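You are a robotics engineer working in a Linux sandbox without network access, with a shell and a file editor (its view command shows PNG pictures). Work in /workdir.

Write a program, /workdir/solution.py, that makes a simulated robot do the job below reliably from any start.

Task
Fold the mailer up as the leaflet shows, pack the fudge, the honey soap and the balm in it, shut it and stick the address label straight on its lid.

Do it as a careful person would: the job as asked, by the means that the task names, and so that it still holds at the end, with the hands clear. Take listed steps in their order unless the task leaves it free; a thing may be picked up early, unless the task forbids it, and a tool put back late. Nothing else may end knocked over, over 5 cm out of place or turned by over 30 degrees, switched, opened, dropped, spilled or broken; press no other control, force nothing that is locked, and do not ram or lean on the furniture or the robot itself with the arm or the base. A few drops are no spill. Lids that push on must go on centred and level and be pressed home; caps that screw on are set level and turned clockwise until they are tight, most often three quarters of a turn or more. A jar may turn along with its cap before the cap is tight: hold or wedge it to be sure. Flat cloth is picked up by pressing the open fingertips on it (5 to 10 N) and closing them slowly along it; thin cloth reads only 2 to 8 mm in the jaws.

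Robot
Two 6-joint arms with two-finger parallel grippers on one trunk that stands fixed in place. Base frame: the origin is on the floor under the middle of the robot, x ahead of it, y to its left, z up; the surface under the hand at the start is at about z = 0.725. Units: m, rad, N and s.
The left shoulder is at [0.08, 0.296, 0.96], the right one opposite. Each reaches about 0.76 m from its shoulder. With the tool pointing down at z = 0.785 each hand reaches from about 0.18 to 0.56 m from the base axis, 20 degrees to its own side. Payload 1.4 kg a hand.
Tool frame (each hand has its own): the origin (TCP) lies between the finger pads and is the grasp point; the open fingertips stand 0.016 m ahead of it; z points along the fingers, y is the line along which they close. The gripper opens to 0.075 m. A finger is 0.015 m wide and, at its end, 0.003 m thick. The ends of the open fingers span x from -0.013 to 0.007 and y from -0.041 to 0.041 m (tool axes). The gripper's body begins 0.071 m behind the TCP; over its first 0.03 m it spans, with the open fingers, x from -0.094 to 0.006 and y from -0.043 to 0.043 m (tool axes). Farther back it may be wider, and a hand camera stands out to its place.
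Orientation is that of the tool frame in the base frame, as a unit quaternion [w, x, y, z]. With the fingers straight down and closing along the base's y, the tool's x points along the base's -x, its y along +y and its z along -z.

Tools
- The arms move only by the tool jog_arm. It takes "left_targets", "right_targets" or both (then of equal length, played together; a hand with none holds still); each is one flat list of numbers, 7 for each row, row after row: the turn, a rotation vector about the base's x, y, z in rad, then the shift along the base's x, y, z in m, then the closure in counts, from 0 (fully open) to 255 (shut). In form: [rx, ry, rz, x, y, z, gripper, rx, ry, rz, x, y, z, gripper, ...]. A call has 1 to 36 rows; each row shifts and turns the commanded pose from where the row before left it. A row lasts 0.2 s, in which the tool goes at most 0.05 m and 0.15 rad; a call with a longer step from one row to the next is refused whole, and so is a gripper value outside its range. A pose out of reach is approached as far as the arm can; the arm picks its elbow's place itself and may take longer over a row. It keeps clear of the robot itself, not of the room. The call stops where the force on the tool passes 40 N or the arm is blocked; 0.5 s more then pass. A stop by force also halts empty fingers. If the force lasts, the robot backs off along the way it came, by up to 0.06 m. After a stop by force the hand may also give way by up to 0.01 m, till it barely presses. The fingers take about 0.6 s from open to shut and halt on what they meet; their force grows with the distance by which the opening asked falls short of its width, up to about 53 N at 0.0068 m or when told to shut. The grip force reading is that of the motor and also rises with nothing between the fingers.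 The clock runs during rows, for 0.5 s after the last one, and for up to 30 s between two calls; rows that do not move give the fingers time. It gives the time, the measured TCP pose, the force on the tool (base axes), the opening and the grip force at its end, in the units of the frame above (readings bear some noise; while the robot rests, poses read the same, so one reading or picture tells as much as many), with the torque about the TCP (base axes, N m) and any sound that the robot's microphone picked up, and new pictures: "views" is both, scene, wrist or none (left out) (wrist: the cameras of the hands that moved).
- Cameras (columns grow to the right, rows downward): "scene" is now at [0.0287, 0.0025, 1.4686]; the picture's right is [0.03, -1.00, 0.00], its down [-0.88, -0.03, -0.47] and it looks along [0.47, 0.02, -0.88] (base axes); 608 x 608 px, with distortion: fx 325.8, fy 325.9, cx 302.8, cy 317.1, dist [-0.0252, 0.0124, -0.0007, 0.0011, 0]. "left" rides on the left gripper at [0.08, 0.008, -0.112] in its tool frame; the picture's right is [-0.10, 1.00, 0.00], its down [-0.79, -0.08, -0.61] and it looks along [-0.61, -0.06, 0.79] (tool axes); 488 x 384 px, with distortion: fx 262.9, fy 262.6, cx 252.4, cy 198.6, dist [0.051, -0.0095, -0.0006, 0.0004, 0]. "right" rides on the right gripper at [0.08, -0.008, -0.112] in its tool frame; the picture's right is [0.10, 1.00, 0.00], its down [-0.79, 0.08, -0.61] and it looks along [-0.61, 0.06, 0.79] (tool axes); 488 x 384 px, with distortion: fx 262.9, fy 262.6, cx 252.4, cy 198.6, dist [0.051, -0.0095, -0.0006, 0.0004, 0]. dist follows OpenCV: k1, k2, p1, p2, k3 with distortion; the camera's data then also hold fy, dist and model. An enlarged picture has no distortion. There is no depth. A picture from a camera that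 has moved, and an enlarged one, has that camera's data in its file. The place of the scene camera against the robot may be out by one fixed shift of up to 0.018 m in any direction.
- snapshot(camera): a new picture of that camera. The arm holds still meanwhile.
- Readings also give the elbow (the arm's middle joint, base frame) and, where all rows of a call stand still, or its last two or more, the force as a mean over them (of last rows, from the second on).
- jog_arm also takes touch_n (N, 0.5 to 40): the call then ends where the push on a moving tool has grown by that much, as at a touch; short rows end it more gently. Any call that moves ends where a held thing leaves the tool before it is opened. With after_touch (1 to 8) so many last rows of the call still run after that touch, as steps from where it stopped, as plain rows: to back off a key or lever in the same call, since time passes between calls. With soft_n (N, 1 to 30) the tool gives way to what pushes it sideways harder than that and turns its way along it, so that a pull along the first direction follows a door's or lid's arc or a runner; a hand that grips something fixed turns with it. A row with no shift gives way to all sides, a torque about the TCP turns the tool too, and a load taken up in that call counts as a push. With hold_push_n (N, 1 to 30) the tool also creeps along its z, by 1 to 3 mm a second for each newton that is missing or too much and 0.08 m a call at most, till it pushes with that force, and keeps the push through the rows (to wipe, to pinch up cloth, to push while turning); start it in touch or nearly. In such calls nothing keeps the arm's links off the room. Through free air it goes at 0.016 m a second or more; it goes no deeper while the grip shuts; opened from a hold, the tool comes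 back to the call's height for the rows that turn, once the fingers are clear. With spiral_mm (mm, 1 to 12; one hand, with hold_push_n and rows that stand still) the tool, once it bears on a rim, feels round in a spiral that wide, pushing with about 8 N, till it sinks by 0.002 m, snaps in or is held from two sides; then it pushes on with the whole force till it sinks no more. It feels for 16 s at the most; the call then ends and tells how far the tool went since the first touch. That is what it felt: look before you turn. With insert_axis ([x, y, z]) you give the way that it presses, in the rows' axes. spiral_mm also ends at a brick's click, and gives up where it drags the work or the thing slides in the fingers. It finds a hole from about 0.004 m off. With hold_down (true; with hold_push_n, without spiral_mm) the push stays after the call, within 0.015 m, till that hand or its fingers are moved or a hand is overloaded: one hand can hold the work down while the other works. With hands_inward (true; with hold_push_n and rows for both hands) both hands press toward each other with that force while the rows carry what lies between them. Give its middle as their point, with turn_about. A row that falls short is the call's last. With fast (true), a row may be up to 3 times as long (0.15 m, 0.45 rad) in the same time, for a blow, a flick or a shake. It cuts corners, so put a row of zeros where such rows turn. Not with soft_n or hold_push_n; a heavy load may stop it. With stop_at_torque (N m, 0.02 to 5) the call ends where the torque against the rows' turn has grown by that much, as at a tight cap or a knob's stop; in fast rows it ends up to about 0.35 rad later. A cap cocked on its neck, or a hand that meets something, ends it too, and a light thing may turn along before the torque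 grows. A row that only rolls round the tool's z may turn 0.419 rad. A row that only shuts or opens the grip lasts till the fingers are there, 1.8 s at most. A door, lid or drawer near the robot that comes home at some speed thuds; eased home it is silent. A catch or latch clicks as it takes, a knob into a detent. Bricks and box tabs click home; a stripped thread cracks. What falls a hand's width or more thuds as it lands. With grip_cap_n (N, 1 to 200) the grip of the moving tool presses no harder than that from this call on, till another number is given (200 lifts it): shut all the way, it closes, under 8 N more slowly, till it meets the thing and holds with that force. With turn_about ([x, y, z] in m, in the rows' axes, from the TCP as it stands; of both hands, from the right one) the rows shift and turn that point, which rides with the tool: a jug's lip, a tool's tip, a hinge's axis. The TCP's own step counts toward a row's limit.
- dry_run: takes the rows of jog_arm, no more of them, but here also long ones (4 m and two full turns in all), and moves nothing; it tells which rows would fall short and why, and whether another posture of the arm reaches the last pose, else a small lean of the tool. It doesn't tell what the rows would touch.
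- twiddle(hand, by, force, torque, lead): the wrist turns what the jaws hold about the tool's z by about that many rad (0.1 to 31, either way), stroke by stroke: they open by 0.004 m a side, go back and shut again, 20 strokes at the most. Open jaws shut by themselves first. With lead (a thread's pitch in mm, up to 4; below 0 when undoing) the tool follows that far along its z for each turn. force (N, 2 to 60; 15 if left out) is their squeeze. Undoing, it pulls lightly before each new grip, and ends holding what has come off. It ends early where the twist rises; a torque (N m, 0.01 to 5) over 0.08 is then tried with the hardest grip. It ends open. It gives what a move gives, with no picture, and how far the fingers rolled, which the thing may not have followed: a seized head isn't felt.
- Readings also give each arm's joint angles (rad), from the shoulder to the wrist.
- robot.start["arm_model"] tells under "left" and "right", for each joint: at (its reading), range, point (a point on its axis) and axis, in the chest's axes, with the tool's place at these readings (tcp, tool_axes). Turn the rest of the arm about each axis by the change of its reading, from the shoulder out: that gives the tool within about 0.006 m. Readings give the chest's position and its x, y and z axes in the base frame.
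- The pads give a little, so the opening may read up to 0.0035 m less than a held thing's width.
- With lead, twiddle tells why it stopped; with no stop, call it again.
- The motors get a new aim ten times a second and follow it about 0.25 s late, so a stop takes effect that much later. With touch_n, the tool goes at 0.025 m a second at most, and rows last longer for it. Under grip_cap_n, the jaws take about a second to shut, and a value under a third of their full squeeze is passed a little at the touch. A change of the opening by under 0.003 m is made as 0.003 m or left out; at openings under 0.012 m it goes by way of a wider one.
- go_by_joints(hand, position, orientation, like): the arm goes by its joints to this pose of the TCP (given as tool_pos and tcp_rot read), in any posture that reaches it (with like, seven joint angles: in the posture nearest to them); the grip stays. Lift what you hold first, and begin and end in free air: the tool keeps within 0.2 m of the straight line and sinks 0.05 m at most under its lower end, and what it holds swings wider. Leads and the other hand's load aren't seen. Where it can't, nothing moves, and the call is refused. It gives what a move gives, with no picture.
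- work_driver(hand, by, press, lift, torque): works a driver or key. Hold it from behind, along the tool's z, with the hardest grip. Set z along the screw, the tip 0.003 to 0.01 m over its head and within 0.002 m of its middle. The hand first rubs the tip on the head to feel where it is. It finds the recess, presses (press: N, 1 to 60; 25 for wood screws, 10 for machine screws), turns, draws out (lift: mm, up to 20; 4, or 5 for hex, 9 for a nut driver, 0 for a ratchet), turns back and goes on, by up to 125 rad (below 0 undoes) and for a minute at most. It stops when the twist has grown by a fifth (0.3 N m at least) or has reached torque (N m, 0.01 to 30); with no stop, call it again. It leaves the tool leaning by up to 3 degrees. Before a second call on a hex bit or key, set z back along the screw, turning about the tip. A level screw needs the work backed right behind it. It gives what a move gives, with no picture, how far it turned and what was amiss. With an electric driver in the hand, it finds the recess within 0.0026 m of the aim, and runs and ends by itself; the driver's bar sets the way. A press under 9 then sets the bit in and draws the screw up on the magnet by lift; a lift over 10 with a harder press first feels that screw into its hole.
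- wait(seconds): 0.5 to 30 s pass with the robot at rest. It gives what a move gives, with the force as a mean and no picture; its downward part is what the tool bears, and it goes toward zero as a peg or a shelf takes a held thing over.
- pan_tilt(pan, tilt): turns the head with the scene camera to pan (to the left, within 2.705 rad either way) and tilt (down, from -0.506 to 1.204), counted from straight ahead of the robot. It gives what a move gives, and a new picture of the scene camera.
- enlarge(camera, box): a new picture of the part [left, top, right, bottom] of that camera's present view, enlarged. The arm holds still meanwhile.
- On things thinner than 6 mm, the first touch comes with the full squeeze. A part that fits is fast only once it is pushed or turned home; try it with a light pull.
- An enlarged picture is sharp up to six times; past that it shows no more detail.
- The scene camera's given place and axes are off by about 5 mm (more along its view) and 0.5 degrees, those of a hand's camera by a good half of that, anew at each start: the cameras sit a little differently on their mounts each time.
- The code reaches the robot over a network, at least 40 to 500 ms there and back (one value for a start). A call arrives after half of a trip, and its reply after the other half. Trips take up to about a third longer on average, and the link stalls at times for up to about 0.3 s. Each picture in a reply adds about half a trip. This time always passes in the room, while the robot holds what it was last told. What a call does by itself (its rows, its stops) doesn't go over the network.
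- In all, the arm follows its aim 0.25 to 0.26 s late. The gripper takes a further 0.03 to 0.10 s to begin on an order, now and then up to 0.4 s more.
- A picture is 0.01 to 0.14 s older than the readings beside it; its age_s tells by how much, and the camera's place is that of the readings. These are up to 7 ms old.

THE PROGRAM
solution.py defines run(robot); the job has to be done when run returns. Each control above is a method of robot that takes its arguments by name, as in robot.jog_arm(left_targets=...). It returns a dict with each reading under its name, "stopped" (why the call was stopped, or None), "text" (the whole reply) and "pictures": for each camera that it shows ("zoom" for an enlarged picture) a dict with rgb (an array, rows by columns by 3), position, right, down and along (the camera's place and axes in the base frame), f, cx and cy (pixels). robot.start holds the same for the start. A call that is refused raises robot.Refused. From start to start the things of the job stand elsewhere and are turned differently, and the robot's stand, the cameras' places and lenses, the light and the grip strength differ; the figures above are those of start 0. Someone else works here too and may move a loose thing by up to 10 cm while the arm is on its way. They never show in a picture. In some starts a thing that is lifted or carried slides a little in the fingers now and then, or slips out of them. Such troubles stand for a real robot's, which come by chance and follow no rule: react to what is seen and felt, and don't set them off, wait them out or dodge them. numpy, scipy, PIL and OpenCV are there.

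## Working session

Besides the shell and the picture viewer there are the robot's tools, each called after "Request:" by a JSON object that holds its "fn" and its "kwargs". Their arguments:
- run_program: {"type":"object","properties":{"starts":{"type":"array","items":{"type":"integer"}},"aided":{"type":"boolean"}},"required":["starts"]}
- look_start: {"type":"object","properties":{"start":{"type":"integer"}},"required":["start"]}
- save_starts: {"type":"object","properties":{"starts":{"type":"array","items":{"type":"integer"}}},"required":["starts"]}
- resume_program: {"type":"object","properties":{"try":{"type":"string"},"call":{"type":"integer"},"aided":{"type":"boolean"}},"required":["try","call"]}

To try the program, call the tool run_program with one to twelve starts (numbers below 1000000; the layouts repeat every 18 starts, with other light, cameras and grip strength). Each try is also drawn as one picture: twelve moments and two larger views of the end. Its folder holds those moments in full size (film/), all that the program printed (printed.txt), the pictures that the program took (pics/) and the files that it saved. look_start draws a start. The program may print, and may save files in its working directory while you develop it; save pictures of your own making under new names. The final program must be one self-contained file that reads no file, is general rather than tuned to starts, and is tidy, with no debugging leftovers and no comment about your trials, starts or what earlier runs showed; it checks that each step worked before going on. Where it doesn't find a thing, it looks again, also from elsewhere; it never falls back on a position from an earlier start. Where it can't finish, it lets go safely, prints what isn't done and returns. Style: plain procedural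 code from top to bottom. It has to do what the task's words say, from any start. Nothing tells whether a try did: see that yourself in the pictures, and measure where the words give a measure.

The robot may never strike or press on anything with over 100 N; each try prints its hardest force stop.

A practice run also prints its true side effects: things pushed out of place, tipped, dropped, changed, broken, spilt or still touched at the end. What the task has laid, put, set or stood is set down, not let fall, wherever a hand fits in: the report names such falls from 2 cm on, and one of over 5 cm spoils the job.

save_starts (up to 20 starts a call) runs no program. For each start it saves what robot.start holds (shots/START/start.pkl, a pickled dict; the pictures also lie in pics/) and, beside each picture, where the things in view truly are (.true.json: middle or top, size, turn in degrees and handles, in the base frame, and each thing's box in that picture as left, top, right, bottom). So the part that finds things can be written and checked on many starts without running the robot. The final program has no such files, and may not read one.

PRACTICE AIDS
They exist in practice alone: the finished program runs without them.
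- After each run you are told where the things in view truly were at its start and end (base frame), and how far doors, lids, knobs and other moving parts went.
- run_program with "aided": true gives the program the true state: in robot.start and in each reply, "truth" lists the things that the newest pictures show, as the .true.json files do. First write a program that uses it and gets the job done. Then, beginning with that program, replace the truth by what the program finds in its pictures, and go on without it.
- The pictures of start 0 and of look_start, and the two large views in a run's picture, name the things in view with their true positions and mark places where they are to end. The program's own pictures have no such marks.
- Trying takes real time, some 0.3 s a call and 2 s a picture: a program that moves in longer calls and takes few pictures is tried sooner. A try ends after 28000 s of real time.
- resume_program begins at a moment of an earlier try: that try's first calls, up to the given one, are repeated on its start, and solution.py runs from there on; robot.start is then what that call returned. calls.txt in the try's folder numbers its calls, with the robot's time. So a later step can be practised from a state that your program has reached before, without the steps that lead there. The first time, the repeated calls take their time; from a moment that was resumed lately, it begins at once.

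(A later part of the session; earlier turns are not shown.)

```bash
cd /workdir && wc -l src/*.py && cat src/10_base.py src/20_arm.py
```

```text
  131 src/10_base.py
  168 src/20_arm.py
   70 src/30_cam.py
   40 src/35_model.py
  114 src/40_blank.py
  120 src/45_track.py
   93 src/46_things.py
  211 src/48_route.py
   74 src/50_start.py
  206 src/60_handling.py
  334 src/70_fold.py
  172 src/78_pack.py
   53 src/80_shut.py
   76 src/90_label.py
  103 src/95_job.py
 1965 total
"""Fold a roll-end mailer, pack it, shut it and label it.

Poses are 4x4 matrices. Lengths are in millimetres and angles in degrees, except at the robot's interface.
The mailer's frame lies under the middle of its floor: u towards the lid, v to the left, w up.
"""
import itertools
import re

import cv2
import numpy as np
from scipy.ndimage import map_coordinates
from scipy.spatial import cKDTree

SIDES = ("left", "right")
SIGN = {"left": 1, "right": -1}
OTHER = {"left": "right", "right": "left"}
TABLE = 725.0
TIP = 16.0
OPEN = 75.0
JOINTS = [0, 1, 3, 4, 5, 6]
STIFFNESS = np.array([500, 500, 350, 18, 13, 11.0])
X, Y, Z = np.eye(3)
S = {}


class Failed(Exception):
    """A step did not work."""


def expect(condition, complaint):
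    if not condition:
        raise Failed(complaint)


# ---------------------------------------------------------------- geometry

def vec(*a):
    return np.array(a, float)


def unit(v):
    v = np.asarray(v, float)
    return v / np.linalg.norm(v, axis=-1, keepdims=True)


def rodrigues(w):
    return cv2.Rodrigues(np.asarray(w, float))[0]


def rotvec(R):
    w = 0.5 * vec(R[2, 1] - R[1, 2], R[0, 2] - R[2, 0], R[1, 0] - R[0, 1])
    s, c = np.linalg.norm(w), 0.5 * (R[0, 0] + R[1, 1] + R[2, 2] - 1)
    if s < 1e-6:
        return w if c > 0 else cv2.Rodrigues(np.ascontiguousarray(R[:3, :3]))[0].ravel()
    return w * np.arctan2(s, c) / s


def pose(R=None, p=(0, 0, 0)):
    T = np.eye(4)
    if R is not None:
        T[:3, :3] = R[:3, :3]
    T[:3, 3] = p
    return T


def shift(*p):
    return pose(None, p if len(p) == 3 else p[0])


def turn(axis, degrees, about=(0, 0, 0)):
    R = rodrigues(unit(axis) * np.radians(degrees))
    return pose(R, about - R @ np.asarray(about, float))


def twist(x):
    return pose(rodrigues(x[:3]), x[3:6])


def inv(T):
    return pose(T[:3, :3].T, -T[:3, :3].T @ T[:3, 3])


def apply(T, points):
    return np.asarray(points, float) @ T[:3, :3].T + T[:3, 3]


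def squared_up(R):
    u, _, vt = np.linalg.svd(np.asarray(R, float))
    return u @ vt


def blend(A, B, s):
    R = rodrigues(s * rotvec(B[:3, :3] @ A[:3, :3].T)) @ A[:3, :3]
    return pose(R, A[:3, 3] + s * (B[:3, 3] - A[:3, 3]))


def gap(A, B):
    """Distance (mm) and angle (degrees) between two poses."""
    return np.linalg.norm(A[:3, 3] - B[:3, 3]), np.degrees(np.linalg.norm(rotvec(A[:3, :3] @ B[:3, :3].T)))


def heading(T):
    return np.degrees(np.arctan2(T[1, 0], T[0, 0]))


def wrap(degrees, period=360.0):
    return (degrees + period / 2) % period - period / 2


def hand(p, yaw=0.0, pitch=0.0, roll=0.0):
    """Pose of the fingertips at p. With no angles they point down and the hand's camera is on the -x side.

    yaw turns the hand about the vertical, pitch swings the tips away from the camera's side,
    roll swings them to the hand's left.
    """
    down = pose(np.diag([-1.0, 1.0, -1.0]))
    return shift(p) @ turn(Z, yaw) @ turn(Y, -pitch) @ turn(X, roll) @ down


def gauss_newton(residuals, x, steps, rounds=6):
    """Least squares with numeric derivatives; returns the solution and its normal matrix."""
    x = np.array(x, float)
    for _ in range(rounds):
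        r = residuals(x)
        J = np.stack([(residuals(x + d) - r) / s for d, s in zip(np.diag(steps), steps)], 1)
        x -= np.linalg.solve(J.T @ J, J.T @ r)
    return x, J.T @ J


def up(height, T):
    return shift(0, 0, height) @ T


# ---------------------------------------------------------------- arms

def read_arm(start, side):
    """Kinematic model of an arm. Its tool point is the middle of the fingertips."""
    m = start["arm_model"][side]
    chest = 1e3 * np.array(start["chest position"])
    tcp = pose(squared_up(np.array(m["tool_axes"]).T), 1e3 * np.array(m["tcp"]) + chest)
    arm = {"at": np.array(m["at"])[JOINTS], "range": np.array(m["range"])[JOINTS],
           "point": 1e3 * np.array(m["point"])[JOINTS] + chest, "axis": unit(np.array(m["axis"])[JOINTS]),
           "tip": tcp @ shift(0, 0, TIP), "error": np.zeros(18), "views": [], "width": OPEN, "lost": False, "load": []}
    arm["eye"] = inv(arm["tip"]) @ given_camera(start["pictures"][side])
    arm["aim"] = np.array(start[side + "_joint angles"])[JOINTS]
    arm["sent"] = read_tcp(start, side)
    return arm


def read_tcp(reply, side):
    w, *v = reply[side + "_tcp_rot"]
    n = np.linalg.norm(v)
    return pose(rodrigues(np.array(v) / n * 2 * np.arctan2(n, w)), 1e3 * np.array(reply[side + "_tool_pos"]))


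def chain(arm, q):
    """Fingertip pose, joint points and joint axes of the nominal arm."""
    R, t, points, axes = np.eye(3), np.zeros(3), [], []
    for point, axis, angle in zip(arm["point"], arm["axis"], q - arm["at"]):
        points.append(R @ point + t)
        axes.append(R @ axis)
        R = R @ rodrigues(axis * angle)
        t = points[-1] - R @ point
    return pose(R, t) @ arm["tip"], np.array(points), np.array(axes)


def mount(arm, error):
    return shift(arm["point"][0]) @ twist(error[6:12]) @ shift(-arm["point"][0])


def true_tip(arm, q, error=None):
    error = arm["error"] if error is None else error
    return mount(arm, error) @ chain(arm, q + error[:6])[0]


def true_eye(arm, q, error=None):
    error = arm["error"] if error is None else error
    return true_tip(arm, q, error) @ arm["eye"] @ twist(error[12:])


def solve(arm, T, q=None):
    """Joint readings that truly bring the fingertips to T, and how far (mm) they fall short."""
    offset = arm["error"][:6]
    goal = inv(mount(arm, arm["error"])) @ T
    q = np.array(arm["aim"] if q is None else q)
    low, high = arm["range"].T + [[0.02], [-0.02]]
    for _ in range(40):
        now, points, axes = chain(arm, q + offset)
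        e = np.r_[goal[:3, 3] - now[:3, 3], 150 * rotvec(goal[:3, :3] @ now[:3, :3].T)]
        if np.linalg.norm(e) < 0.02:
            break
        J = np.vstack([np.cross(axes, now[:3, 3] - points).T, 150 * axes.T])
        step = J.T @ np.linalg.solve(J @ J.T + 25 * np.eye(6), e)
        q = np.clip(q + step * min(1, 0.4 / np.abs(step).max()), low, high)
    return q, np.linalg.norm(e)


def joints(side):
    return np.array(S["reply"][side + "_joint angles"])[JOINTS] if S["robot"] else S[side]["aim"]


def tip(side):
    """Where the fingertips truly are."""
    return true_tip(S[side], joints(side))


def aim(side):
    """Where the fingertips were last told to be."""
    return true_tip(S[side], S[side]["aim"])


def opening(side):
    return 1e3 * S["reply"][side + "_gripper_width"]


def force(side):
    return np.array(S["reply"][side + "_contact_force"])


def posture(side, T):
    """Joint readings for a pose, in the arm's usual posture; None where it is out of reach."""
    q, short = solve(S[side], T, S[side]["at"])
    return q if short < 0.5 else None


def place_and_width(item, place, width):
    """A path's items are poses (reached in a straight line), joint readings, openings, or pairs of a place and an opening."""
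    return item if isinstance(item, tuple) else (place, item) if np.isscalar(item) else (item, width)


def waypoints(side, path, speed):
    """Cuts a path into rows of joint readings and opening, beginning with the present ones."""
    arm = S[side]
    T, width, q = aim(side), arm["width"], arm["aim"]
    rows = [np.r_[q, width]]
    for item in path:
        place, goal_width = place_and_width(item, T, width)
        by_joints, start = place.ndim == 1, q
        goal = true_tip(arm, place) if by_joints else place
        far, angle = gap(T, goal)
        if by_joints:
            passed = [true_tip(arm, start + s * (place - start)) for s in np.linspace(0, 1, 9)]
            far, angle = 8 * np.max([gap(A, B) for A, B in zip(passed, passed[1:])], 0)
        count = max(1, int(np.ceil(max(far / (0.2 * speed), angle / min(8.0, 0.2 * speed), abs(goal_width - width) / 25) - 1e-3)))
        for s in np.arange(1, count + 1) / count:
            q, short = (start + s * (place - start), 0) if by_joints else solve(arm, blend(T, goal, s), q)
            expect(short < 8, f"the {side} hand cannot reach {np.round(goal[:3, 3])}")
            rows.append(np.r_[q, width + (goal_width - width) * s])
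        T, width = goal, goal_width
    return np.array(rows)


def targets(side, rows):
    """The robot's relative rows for these joint readings and openings."""
    arm, flat = S[side], []
    for row in rows:
        T = chain(arm, row[:6])[0] @ shift(0, 0, -TIP)
        w, d = rotvec(T[:3, :3] @ arm["sent"][:3, :3].T), (T[:3, 3] - arm["sent"][:3, 3]) / 1e3
        w, d = w * min(1, 0.149 / (np.linalg.norm(w) + 1e-9)), d * min(1, 0.0498 / (np.linalg.norm(d) + 1e-9))
        arm["sent"] = pose(rodrigues(w) @ arm["sent"][:3, :3], arm["sent"][:3, 3] + 1e3 * d)
        arm["aim"], arm["width"] = row[:6], row[6]
        flat += [*map(float, w), *map(float, d), float(np.clip(255 * (1 - row[6] / OPEN), 0, 255))]
    return flat


def move(paths, speed=150.0, settle=0, **options):
    """Plays a path for one hand or both ({side: path}); the shorter one is stretched to end with the other.

    A call that is cut short leaves the robot's command where the hand is. Where that came only from easing a pinch, the rest is played on.
    """
    if not S["robot"]:
        return mime(paths)
    plans = {side: waypoints(side, paths.get(side, ()), speed) for side in SIDES}
    count = max(len(rows) for rows in plans.values()) - 1
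    shares = np.r_[np.arange(1, count + 1) / count, np.ones(settle)]
    plans = {side: np.stack([np.interp(shares, np.linspace(0, 1, len(rows)), column) for column in rows.T], 1) for side, rows in plans.items()}
    moving, first, stops = list(paths), 0, 0
    while (left := len(shares) - first) > 0:
        size = int(np.ceil(left / np.ceil(left / 36)))
        reply = S["reply"] = S["robot"].jog_arm(**options, **{side + "_targets": targets(side, plans[side][first:first + size]) for side in moving})
        S["clicks"] += reply["text"].count("click")
        if reply["stopped"]:
            row = re.search(r"row (\d+)", reply["stopped"])
            moving, size, stops = SIDES, int(row[1]) - 1 if row else size - 1, stops + 1
        if reply["stopped"] or any("out of reach" in key for key in reply):
            for side in moving:
                S[side].update(aim=joints(side), sent=chain(S[side], joints(side))[0] @ shift(0, 0, -TIP), lost=True)
        if reply["stopped"]:
            expect("left the tool" in reply["stopped"] and stops < 3 and not S["left"]["load"], reply["stopped"])
        first += size


def go(side, *path, **options):
    move({side: path}, **options)


def pause(seconds):
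    if S["robot"]:
        S["reply"] = S["robot"].wait(seconds=seconds)
```

```bash
cd /workdir && cat src/48_route.py src/50_start.py
```

```text
# ---------------------------------------------------------------- keeping clear of things

BODY = np.array([(86, 0, -135, 20), *[(x, y, -86, 12) for x in (-4, -33, -62, -90) for y in (-43, 0, 43)], (-44, 0, -125, 31),
                 (-44, 0, -152, 31), (-44, 0, -180, 31), (-82, 0, -110, 15), (15, 0, -138, 8), (50, 0, -136, 8)], float)
FINGER = np.array([(1, 2, -5, 6), (-5, 3, -19, 11), (-3, 5, -38, 10), (-25, 5, -40, 13), (-4, 9, -60, 12), (-28, 9, -60, 14), (-52, 9, -64, 14)], float)
DETOURS = sorted(itertools.product((0, -70, -140), (0, 70, 140, -70), (0, 60, 120, 200)), key=np.linalg.norm)


def bulk(side, q, width):
    """Middles and radii of balls that fill camera, hand, fingers, load, wrist and forearm, in this order."""
    T, points, axes = chain(S[side], q)
    finger = FINGER + (0, width / 2, 0, 0)
    balls = np.vstack([BODY, finger, finger * (1, -1, 1, 1), *S[side]["load"]])
    wrist = apply(T, (-44, 0, -183)) - 45 * axes[4]
    arm = [wrist, (wrist + points[3]) / 2, *np.linspace(points[3], points[2], 6)]
    return np.vstack([apply(T, balls[:, :3]), arm]), np.r_[balls[:, 3], [39] * len(arm)]


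def ease(side, q):
    """How comfortable a posture is: the least of the degrees left in the joints and the millimetres to the robot and the table."""
    low, high = S[side]["range"].T
    p, r = bulk(side, q, 0.0)
    _, points, _ = chain(S[side], q)
    margins = r + np.r_[26, [10] * (len(p) - 9), [0] * 8]
    trunk = np.hypot(np.maximum(p[:, 0] - 151, 0), np.maximum(np.abs(p[:, 2] - 827) - 20, 0))
    column = np.vstack([np.linspace(points[0] * (1, 1, 0) + 850 * Z, points[1], 5), np.linspace(points[1], points[2], 8)])
    own = np.linalg.norm(p[:-6, None] - column, axis=2).min(1) - margins[:-6] - 40
    table = (p[:, 2] - r)[np.r_[:len(BODY), -8:0]].min() - TABLE - 3
    return min(np.degrees(np.minimum(q - low, high - q)).min(), (trunk - margins).min(), own.min(), table)


def leeway(side, T):
    q = posture(side, T)
    return -100.0 if q is None else ease(side, q)


def block(T, length, width, height):
    """Points that fill a block standing on T."""
    return apply(T, list(itertools.product(*(np.linspace(a, b, int((b - a) / 14) + 2) for a, b in
                                             ((-length / 2, length / 2), (-width / 2, width / 2), (0, height))))))


def panel_points(outline):
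    grid = itertools.product(*(np.arange(a + 7, b, 14) for a, b in zip(outline.min(0), outline.max(0))))
    inner = [(u, v, CARD / 2) for u, v in grid if cv2.pointPolygonTest(outline.astype(np.float32), (float(u), float(v)), False) > 0]
    return np.vstack([*inner, rim_samples(outline, 9.0)[0]] if inner else [rim_samples(outline, 9.0)[0]])


SHEETS = {name: panel_points(panel[3]) for name, panel in PANELS.items()}


def mailer_points(box, angles):
    return np.vstack([apply(box @ panel_pose(name, angles), SHEETS[name]) for name in PANELS])


def room(side, q, width, tree):
    """How far (mm) the arm keeps from these obstacles."""
    arm = S[side]
    p, r = bulk(side, q + arm["error"][:6], width)
    return (tree.query(apply(mount(arm, arm["error"]), p))[0] - r).min()


def apart(side, q, width):
    """How far (mm) the arm keeps from the other one."""
    other = OTHER[side]
    (p, r), (p2, r2) = bulk(side, q, width), bulk(other, S[other]["aim"], S[other]["width"])
    return (np.linalg.norm(p[:, None] - p2, axis=2) - r[:, None] - r2).min()


def route(side, goal, width):
    """Postures that lead to the goal posture clear of everything, by the smallest detour that does."""
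    arm, tree = S[side], cKDTree(np.vstack([mailer_points(S["box"], S["angles"]), *S["things"].values()]))

    def margin(q):
        return min(room(side, q, width, tree), apart(side, q, width) - 5, ease(side, q) + 18, true_tip(arm, q)[2, 3] - TABLE)

    def worst(stops, bar):
        least = np.inf
        for a, b in zip(stops, stops[1:]):
            for s in np.linspace(0, 1, int(np.abs(b - a).max() / 0.05) + 3)[1:]:
                least = min(least, margin(a + s * (b - a)))
                if least < bar:
                    return least
        return least

    wanted, best = min(22, margin(arm["aim"]) - 3, margin(goal) - 3), (-np.inf, None)
    for (x, y, z), shares in itertools.product(DETOURS, ((0.5,), (0, 1), (0.75,), (0.25,))):
        by = [arm["aim"] + s * (goal - arm["aim"]) for s in shares]
        stops = [solve(arm, shift(x, SIGN[side] * y, z) @ true_tip(arm, q), q)[0] for q in by] + [goal]
        best = max(best, (worst([arm["aim"], *stops], best[0]), stops), key=lambda found: found[0])
        if best[0] >= wanted:
            break
    if (x, y, z) != (0, 0, 0): print("   detour", side, (x, y, z), shares, round(best[0]), round(wanted))  #D
    expect(best[0] >= min(0, wanted - 5), f"the {side} hand finds no free way")
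    return best[1]


def travel(goals, width=None):
    """Takes each hand ({side: pose}) through free air. After a stop, the robot is told the goal outright as well."""
    for side, goal in goals.items():
        arm, q = S[side], posture(side, goal)
        expect(q is not None, f"the {side} hand cannot reach {np.round(goal[:3, 3])}")
        wide = arm["width"] if width is None else width
        if np.abs(q - arm["aim"]).max() > 0.002 or wide != arm["width"]:
            stops = route(side, q, max(wide, arm["width"])) if S["robot"] else [q]
            go(side, *[(stop, wide) for stop in stops], speed=220, settle=1)
        if arm["lost"] and S["robot"]:
            T = chain(arm, q)[0] @ shift(0, 0, -TIP)
            w = rotvec(T)
            half = np.linalg.norm(w) / 2
            S["reply"] = S["robot"].go_by_joints(hand=side, position=(T[:3, 3] / 1e3).tolist(), like=np.insert(q, 2, 0.0).tolist(),
                                                 orientation=np.r_[np.cos(half), np.sin(half) * unit(w)].tolist())
            arm.update(aim=q, sent=T, lost=False)


def park_pose(side):
    return hand((300, SIGN[side] * 480, 980), yaw=SIGN[side] * 20)


def park(*sides):
    travel({side: park_pose(side) for side in sides})


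# ---------------------------------------------------------------- rehearsing steps, to choose where to do them

def on_top(point):
    """How far inside the table's edge a point lies."""
    return cv2.pointPolygonTest(S["table"], (float(point[0]), float(point[1])), True)


def cramp(margin, wanted):
    S["strain"] += max(0.0, wanted - margin) ** 2 / wanted
    if DEBUG and margin < wanted - 1: S["why"].append((round(max(0.0, wanted - margin) ** 2 / wanted), [f.name for f in traceback.extract_stack()[-5:-1]], wanted, round(margin)))  #D
    expect(S["strain"] < S["bar"], "too cramped")


def mime(paths):
    """Takes the hands along their paths in thought only."""
    for side, path in paths.items():
        arm = S[side]
        for item in path:
            place, arm["width"] = place_and_width(item, arm["aim"], arm["width"])
            arm["aim"], short = (place, 0.0) if place.ndim == 1 else solve(arm, place)
            cramp(ease(side, arm["aim"]) - short, 6)
            cramp(room(side, arm["aim"], arm["width"], S["tree"]), 15)
            cramp(apart(side, arm["aim"], arm["width"]) + S["closeness"], 15)
            S["swept"].append(np.c_[bulk(side, arm["aim"], arm["width"])])
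            if (p := aim(side)[:3, 3])[2] < TABLE + 8:
                cramp(on_top(p), 12)


def mind(box):
    """Checks, in a rehearsal, that the mailer would lie on the table and clear of other things."""
    if not S["robot"]:
        cramp(4 * S["tree"].query(mailer_points(box, S["angles"]), distance_upper_bound=20)[0].min(), 60)
        cramp(min(on_top(p) for p in apply(box, [(-30, -90, 0), (-30, 90, 0)])), 10)


def rehearse(steps, bar=np.inf, **state):
    """How cramped these steps would be from the present state with these changes (0 is best), and balls that fill the arms' way."""
    real = dict(S)
    S.update({side: dict(S[side]) for side in SIDES}, robot=None, strain=0.0, swept=[], bar=bar, closeness=25 * bool(state), **state)
    S.update(angles=dict(S["angles"]), firm=set(S["firm"]), things=dict(S["things"]), tree=cKDTree(np.vstack([*S["things"].values(), 0 * X])))
    S["why"] = WHY; WHY.clear()  #D
    try:
        if state:
            mind(S["box"])
        steps()
    except Failed as why:
        S["strain"] = np.inf
        WHY.append((999, str(why)))  #D
    result = S["strain"], S["swept"]
    S.clear()
    S.update(real)
    return result


def least_cramped(choices, steps):
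    """The choice with which steps(choice) is least cramped; of nearly equal ones, the earliest."""
    best = (np.inf, choices[0])
    for choice in choices:
        best = min(best, (rehearse(lambda: steps(choice), best[0] - 0.5)[0], choice), key=lambda found: found[0])
        if best[0] < 0.5:
            break
    return best[1]


def lying(x, y, yaw):
    return shift(x, y, TABLE) @ turn(Z, yaw)


def best_place(steps, usual, **state):
    """The place for the mailer where these steps are least cramped, looked for round a usual one (x, y, yaw)."""
    usual = usual + np.r_[(S["left"]["error"][9:11] + S["right"]["error"][9:11]) / 2, 0]
    costs = {}

    def cost(offset):
        if offset not in costs:
            extra = np.linalg.norm(np.multiply(offset, (0.06, 0.03, 0.25)))
            costs[offset] = extra + rehearse(steps, min(costs.values(), default=np.inf) - extra, box=lying(*usual + offset), **state)[0]
        return costs[offset]

    best = min(itertools.product((0, -32, 32), (0, 48, 96), (0, -16)), key=cost)
    for step in (2, 1):
        moves = [s * step * d for d in np.diag((8, 12, 4)) for s in (1, -1)]
        while cost(better := min((tuple(best + d) for d in moves), key=cost)) < cost(best):
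            best = better
    if DEBUG: print("  place", steps.__name__, usual + best, round(cost(best), 1), len(costs), rehearse(steps, box=lying(*usual + best), **state) and sorted(WHY, reverse=True)[:4])  #D
    return lying(*usual + best)


# ---------------------------------------------------------------- getting ready

def find(name):
    """Looks for a thing on the table, if need be with the nearer arm elsewhere and the head turned, and notes the room it takes."""
    side = "right" if name == "label" else "left"
    T = spot_thing(snapshot("scene"), name)
    for x, y, z, pan in ((180, 600, 1060, 0.3), (430, 330, 1130, -0.2), (330, 250, 1000, 0.5)):
        if T is None:
            travel({side: hand((x, SIGN[side] * y, z), SIGN[side] * 30, 25)})
            T = spot_thing(turned_head(SIGN[side] * pan), name)
            turned_head(0)
    expect(T is not None, f"the {name} was not found")
    quality, closer = fit_thing(close_up(apply(T, shape_of(name)), 20), name, T, (4, 2, 1, 0.4))
    T = closer if quality > 0.5 else T
    if name == "label":
        T = T @ turn(Z, wrap(heading(T), 180) - heading(T))
        S["things"].update(feeder=block(T @ shift(39, 0, 0), 116, 120, 75), label=block(T @ shift(-30, 0, 66), 25, 60, 9))
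    else:
        S["things"][name] = block(T, *GOODS[name][:2], 18)
    S["seen"][name] = T
    print("   found", name, T[:2, 3], round(heading(T)), round(quality, 2))  #D
    return T


def turned_head(pan):
    S["reply"] = S["robot"].pan_tilt(pan=S["head"][0] + pan, tilt=S["head"][1])
    return view_of(S["reply"]["pictures"]["scene"], "scene")


def begin(robot):
    """Parks the arms and finds everything. The flat blank sets the frame in which all is measured."""
    S.update(robot=robot, reply=robot.start, head=robot.start["head pan, tilt"], scene=np.eye(4), angles={}, firm=set(), things={}, seen={},
             clicks=0, done=[], **{side: read_arm(robot.start, side) for side in SIDES})
    move({side: [(park_pose(side), 0.0)] for side in SIDES}, speed=220)
    for _ in range(3):
        S["overview"] = snapshot("scene")
        S["box"] = search_blank(S["overview"])
        if S["box"] is not None:
            view = close_up(apply(S["box"], edge_points(RIM)[0]), 15)
            if found := locate_camera(view, S["box"], (20, 12, 8, 5, 3, 3)):
                break
    else:
        raise Failed("the flat mailer was not found")
    S["scene"], S["overview"]["pose"] = found[0] @ inv(view["pose"]), found[0]
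    survey_table(S["overview"])
    for name in THINGS:
        find(name)


VIEWS = [(0, 0, 0), (-60, 0, 0), (-110, 0, 0), (-90, 0, 35), (-40, -30, 0), (0, 0, -45), (0, 30, 0), (0, 0, 40), (50, 0, -35), (70, 0, 0),
         (40, -25, 0), (0, 15, -20)]


def calibrate(side, views):
    """Looks at the flat blank from these yaws, pitches and rolls, to learn where the hand truly is."""
    arm, sign = S[side], SIGN[side]
    tree = cKDTree(np.vstack(list(S["things"].values())))
    for yaw, pitch, roll in views:
        eye = hand((0, 0, 0), sign * yaw, pitch, sign * roll) @ arm["eye"]
        for (u, v), far in itertools.product(((20, 30), (110, 40), (0, 110), (-30, 0)), (260, 300, 220, 340)):
            T = pose(eye, apply(S["box"], (u, sign * v, 0)) - far * eye[:3, :3] @ unit((0, -0.25, 1))) @ inv(arm["eye"])
            q = posture(side, T) if T[2, 3] > TABLE + 100 else None
            if q is not None and ease(side, q) > 4 and room(side, q, 0.0, tree) > 35:
                travel({side: T}, 0.0)
                view = snapshot(side)
                if found := locate_camera(view, S["box"]):
                    arm["views"].append((view["joints"], *found))
                    sizes = fit_arm(side)
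                break
    print(side, len(arm["views"]), np.round(sizes, 1), np.round(np.degrees(arm["error"][:9]), 2), np.round(arm["error"][9:12], 1), np.round(arm["error"][15:], 1))  #D
    park(side)
    expect(len(arm["views"]) >= 4, f"the {side} hand's camera did not make out the mailer")
```

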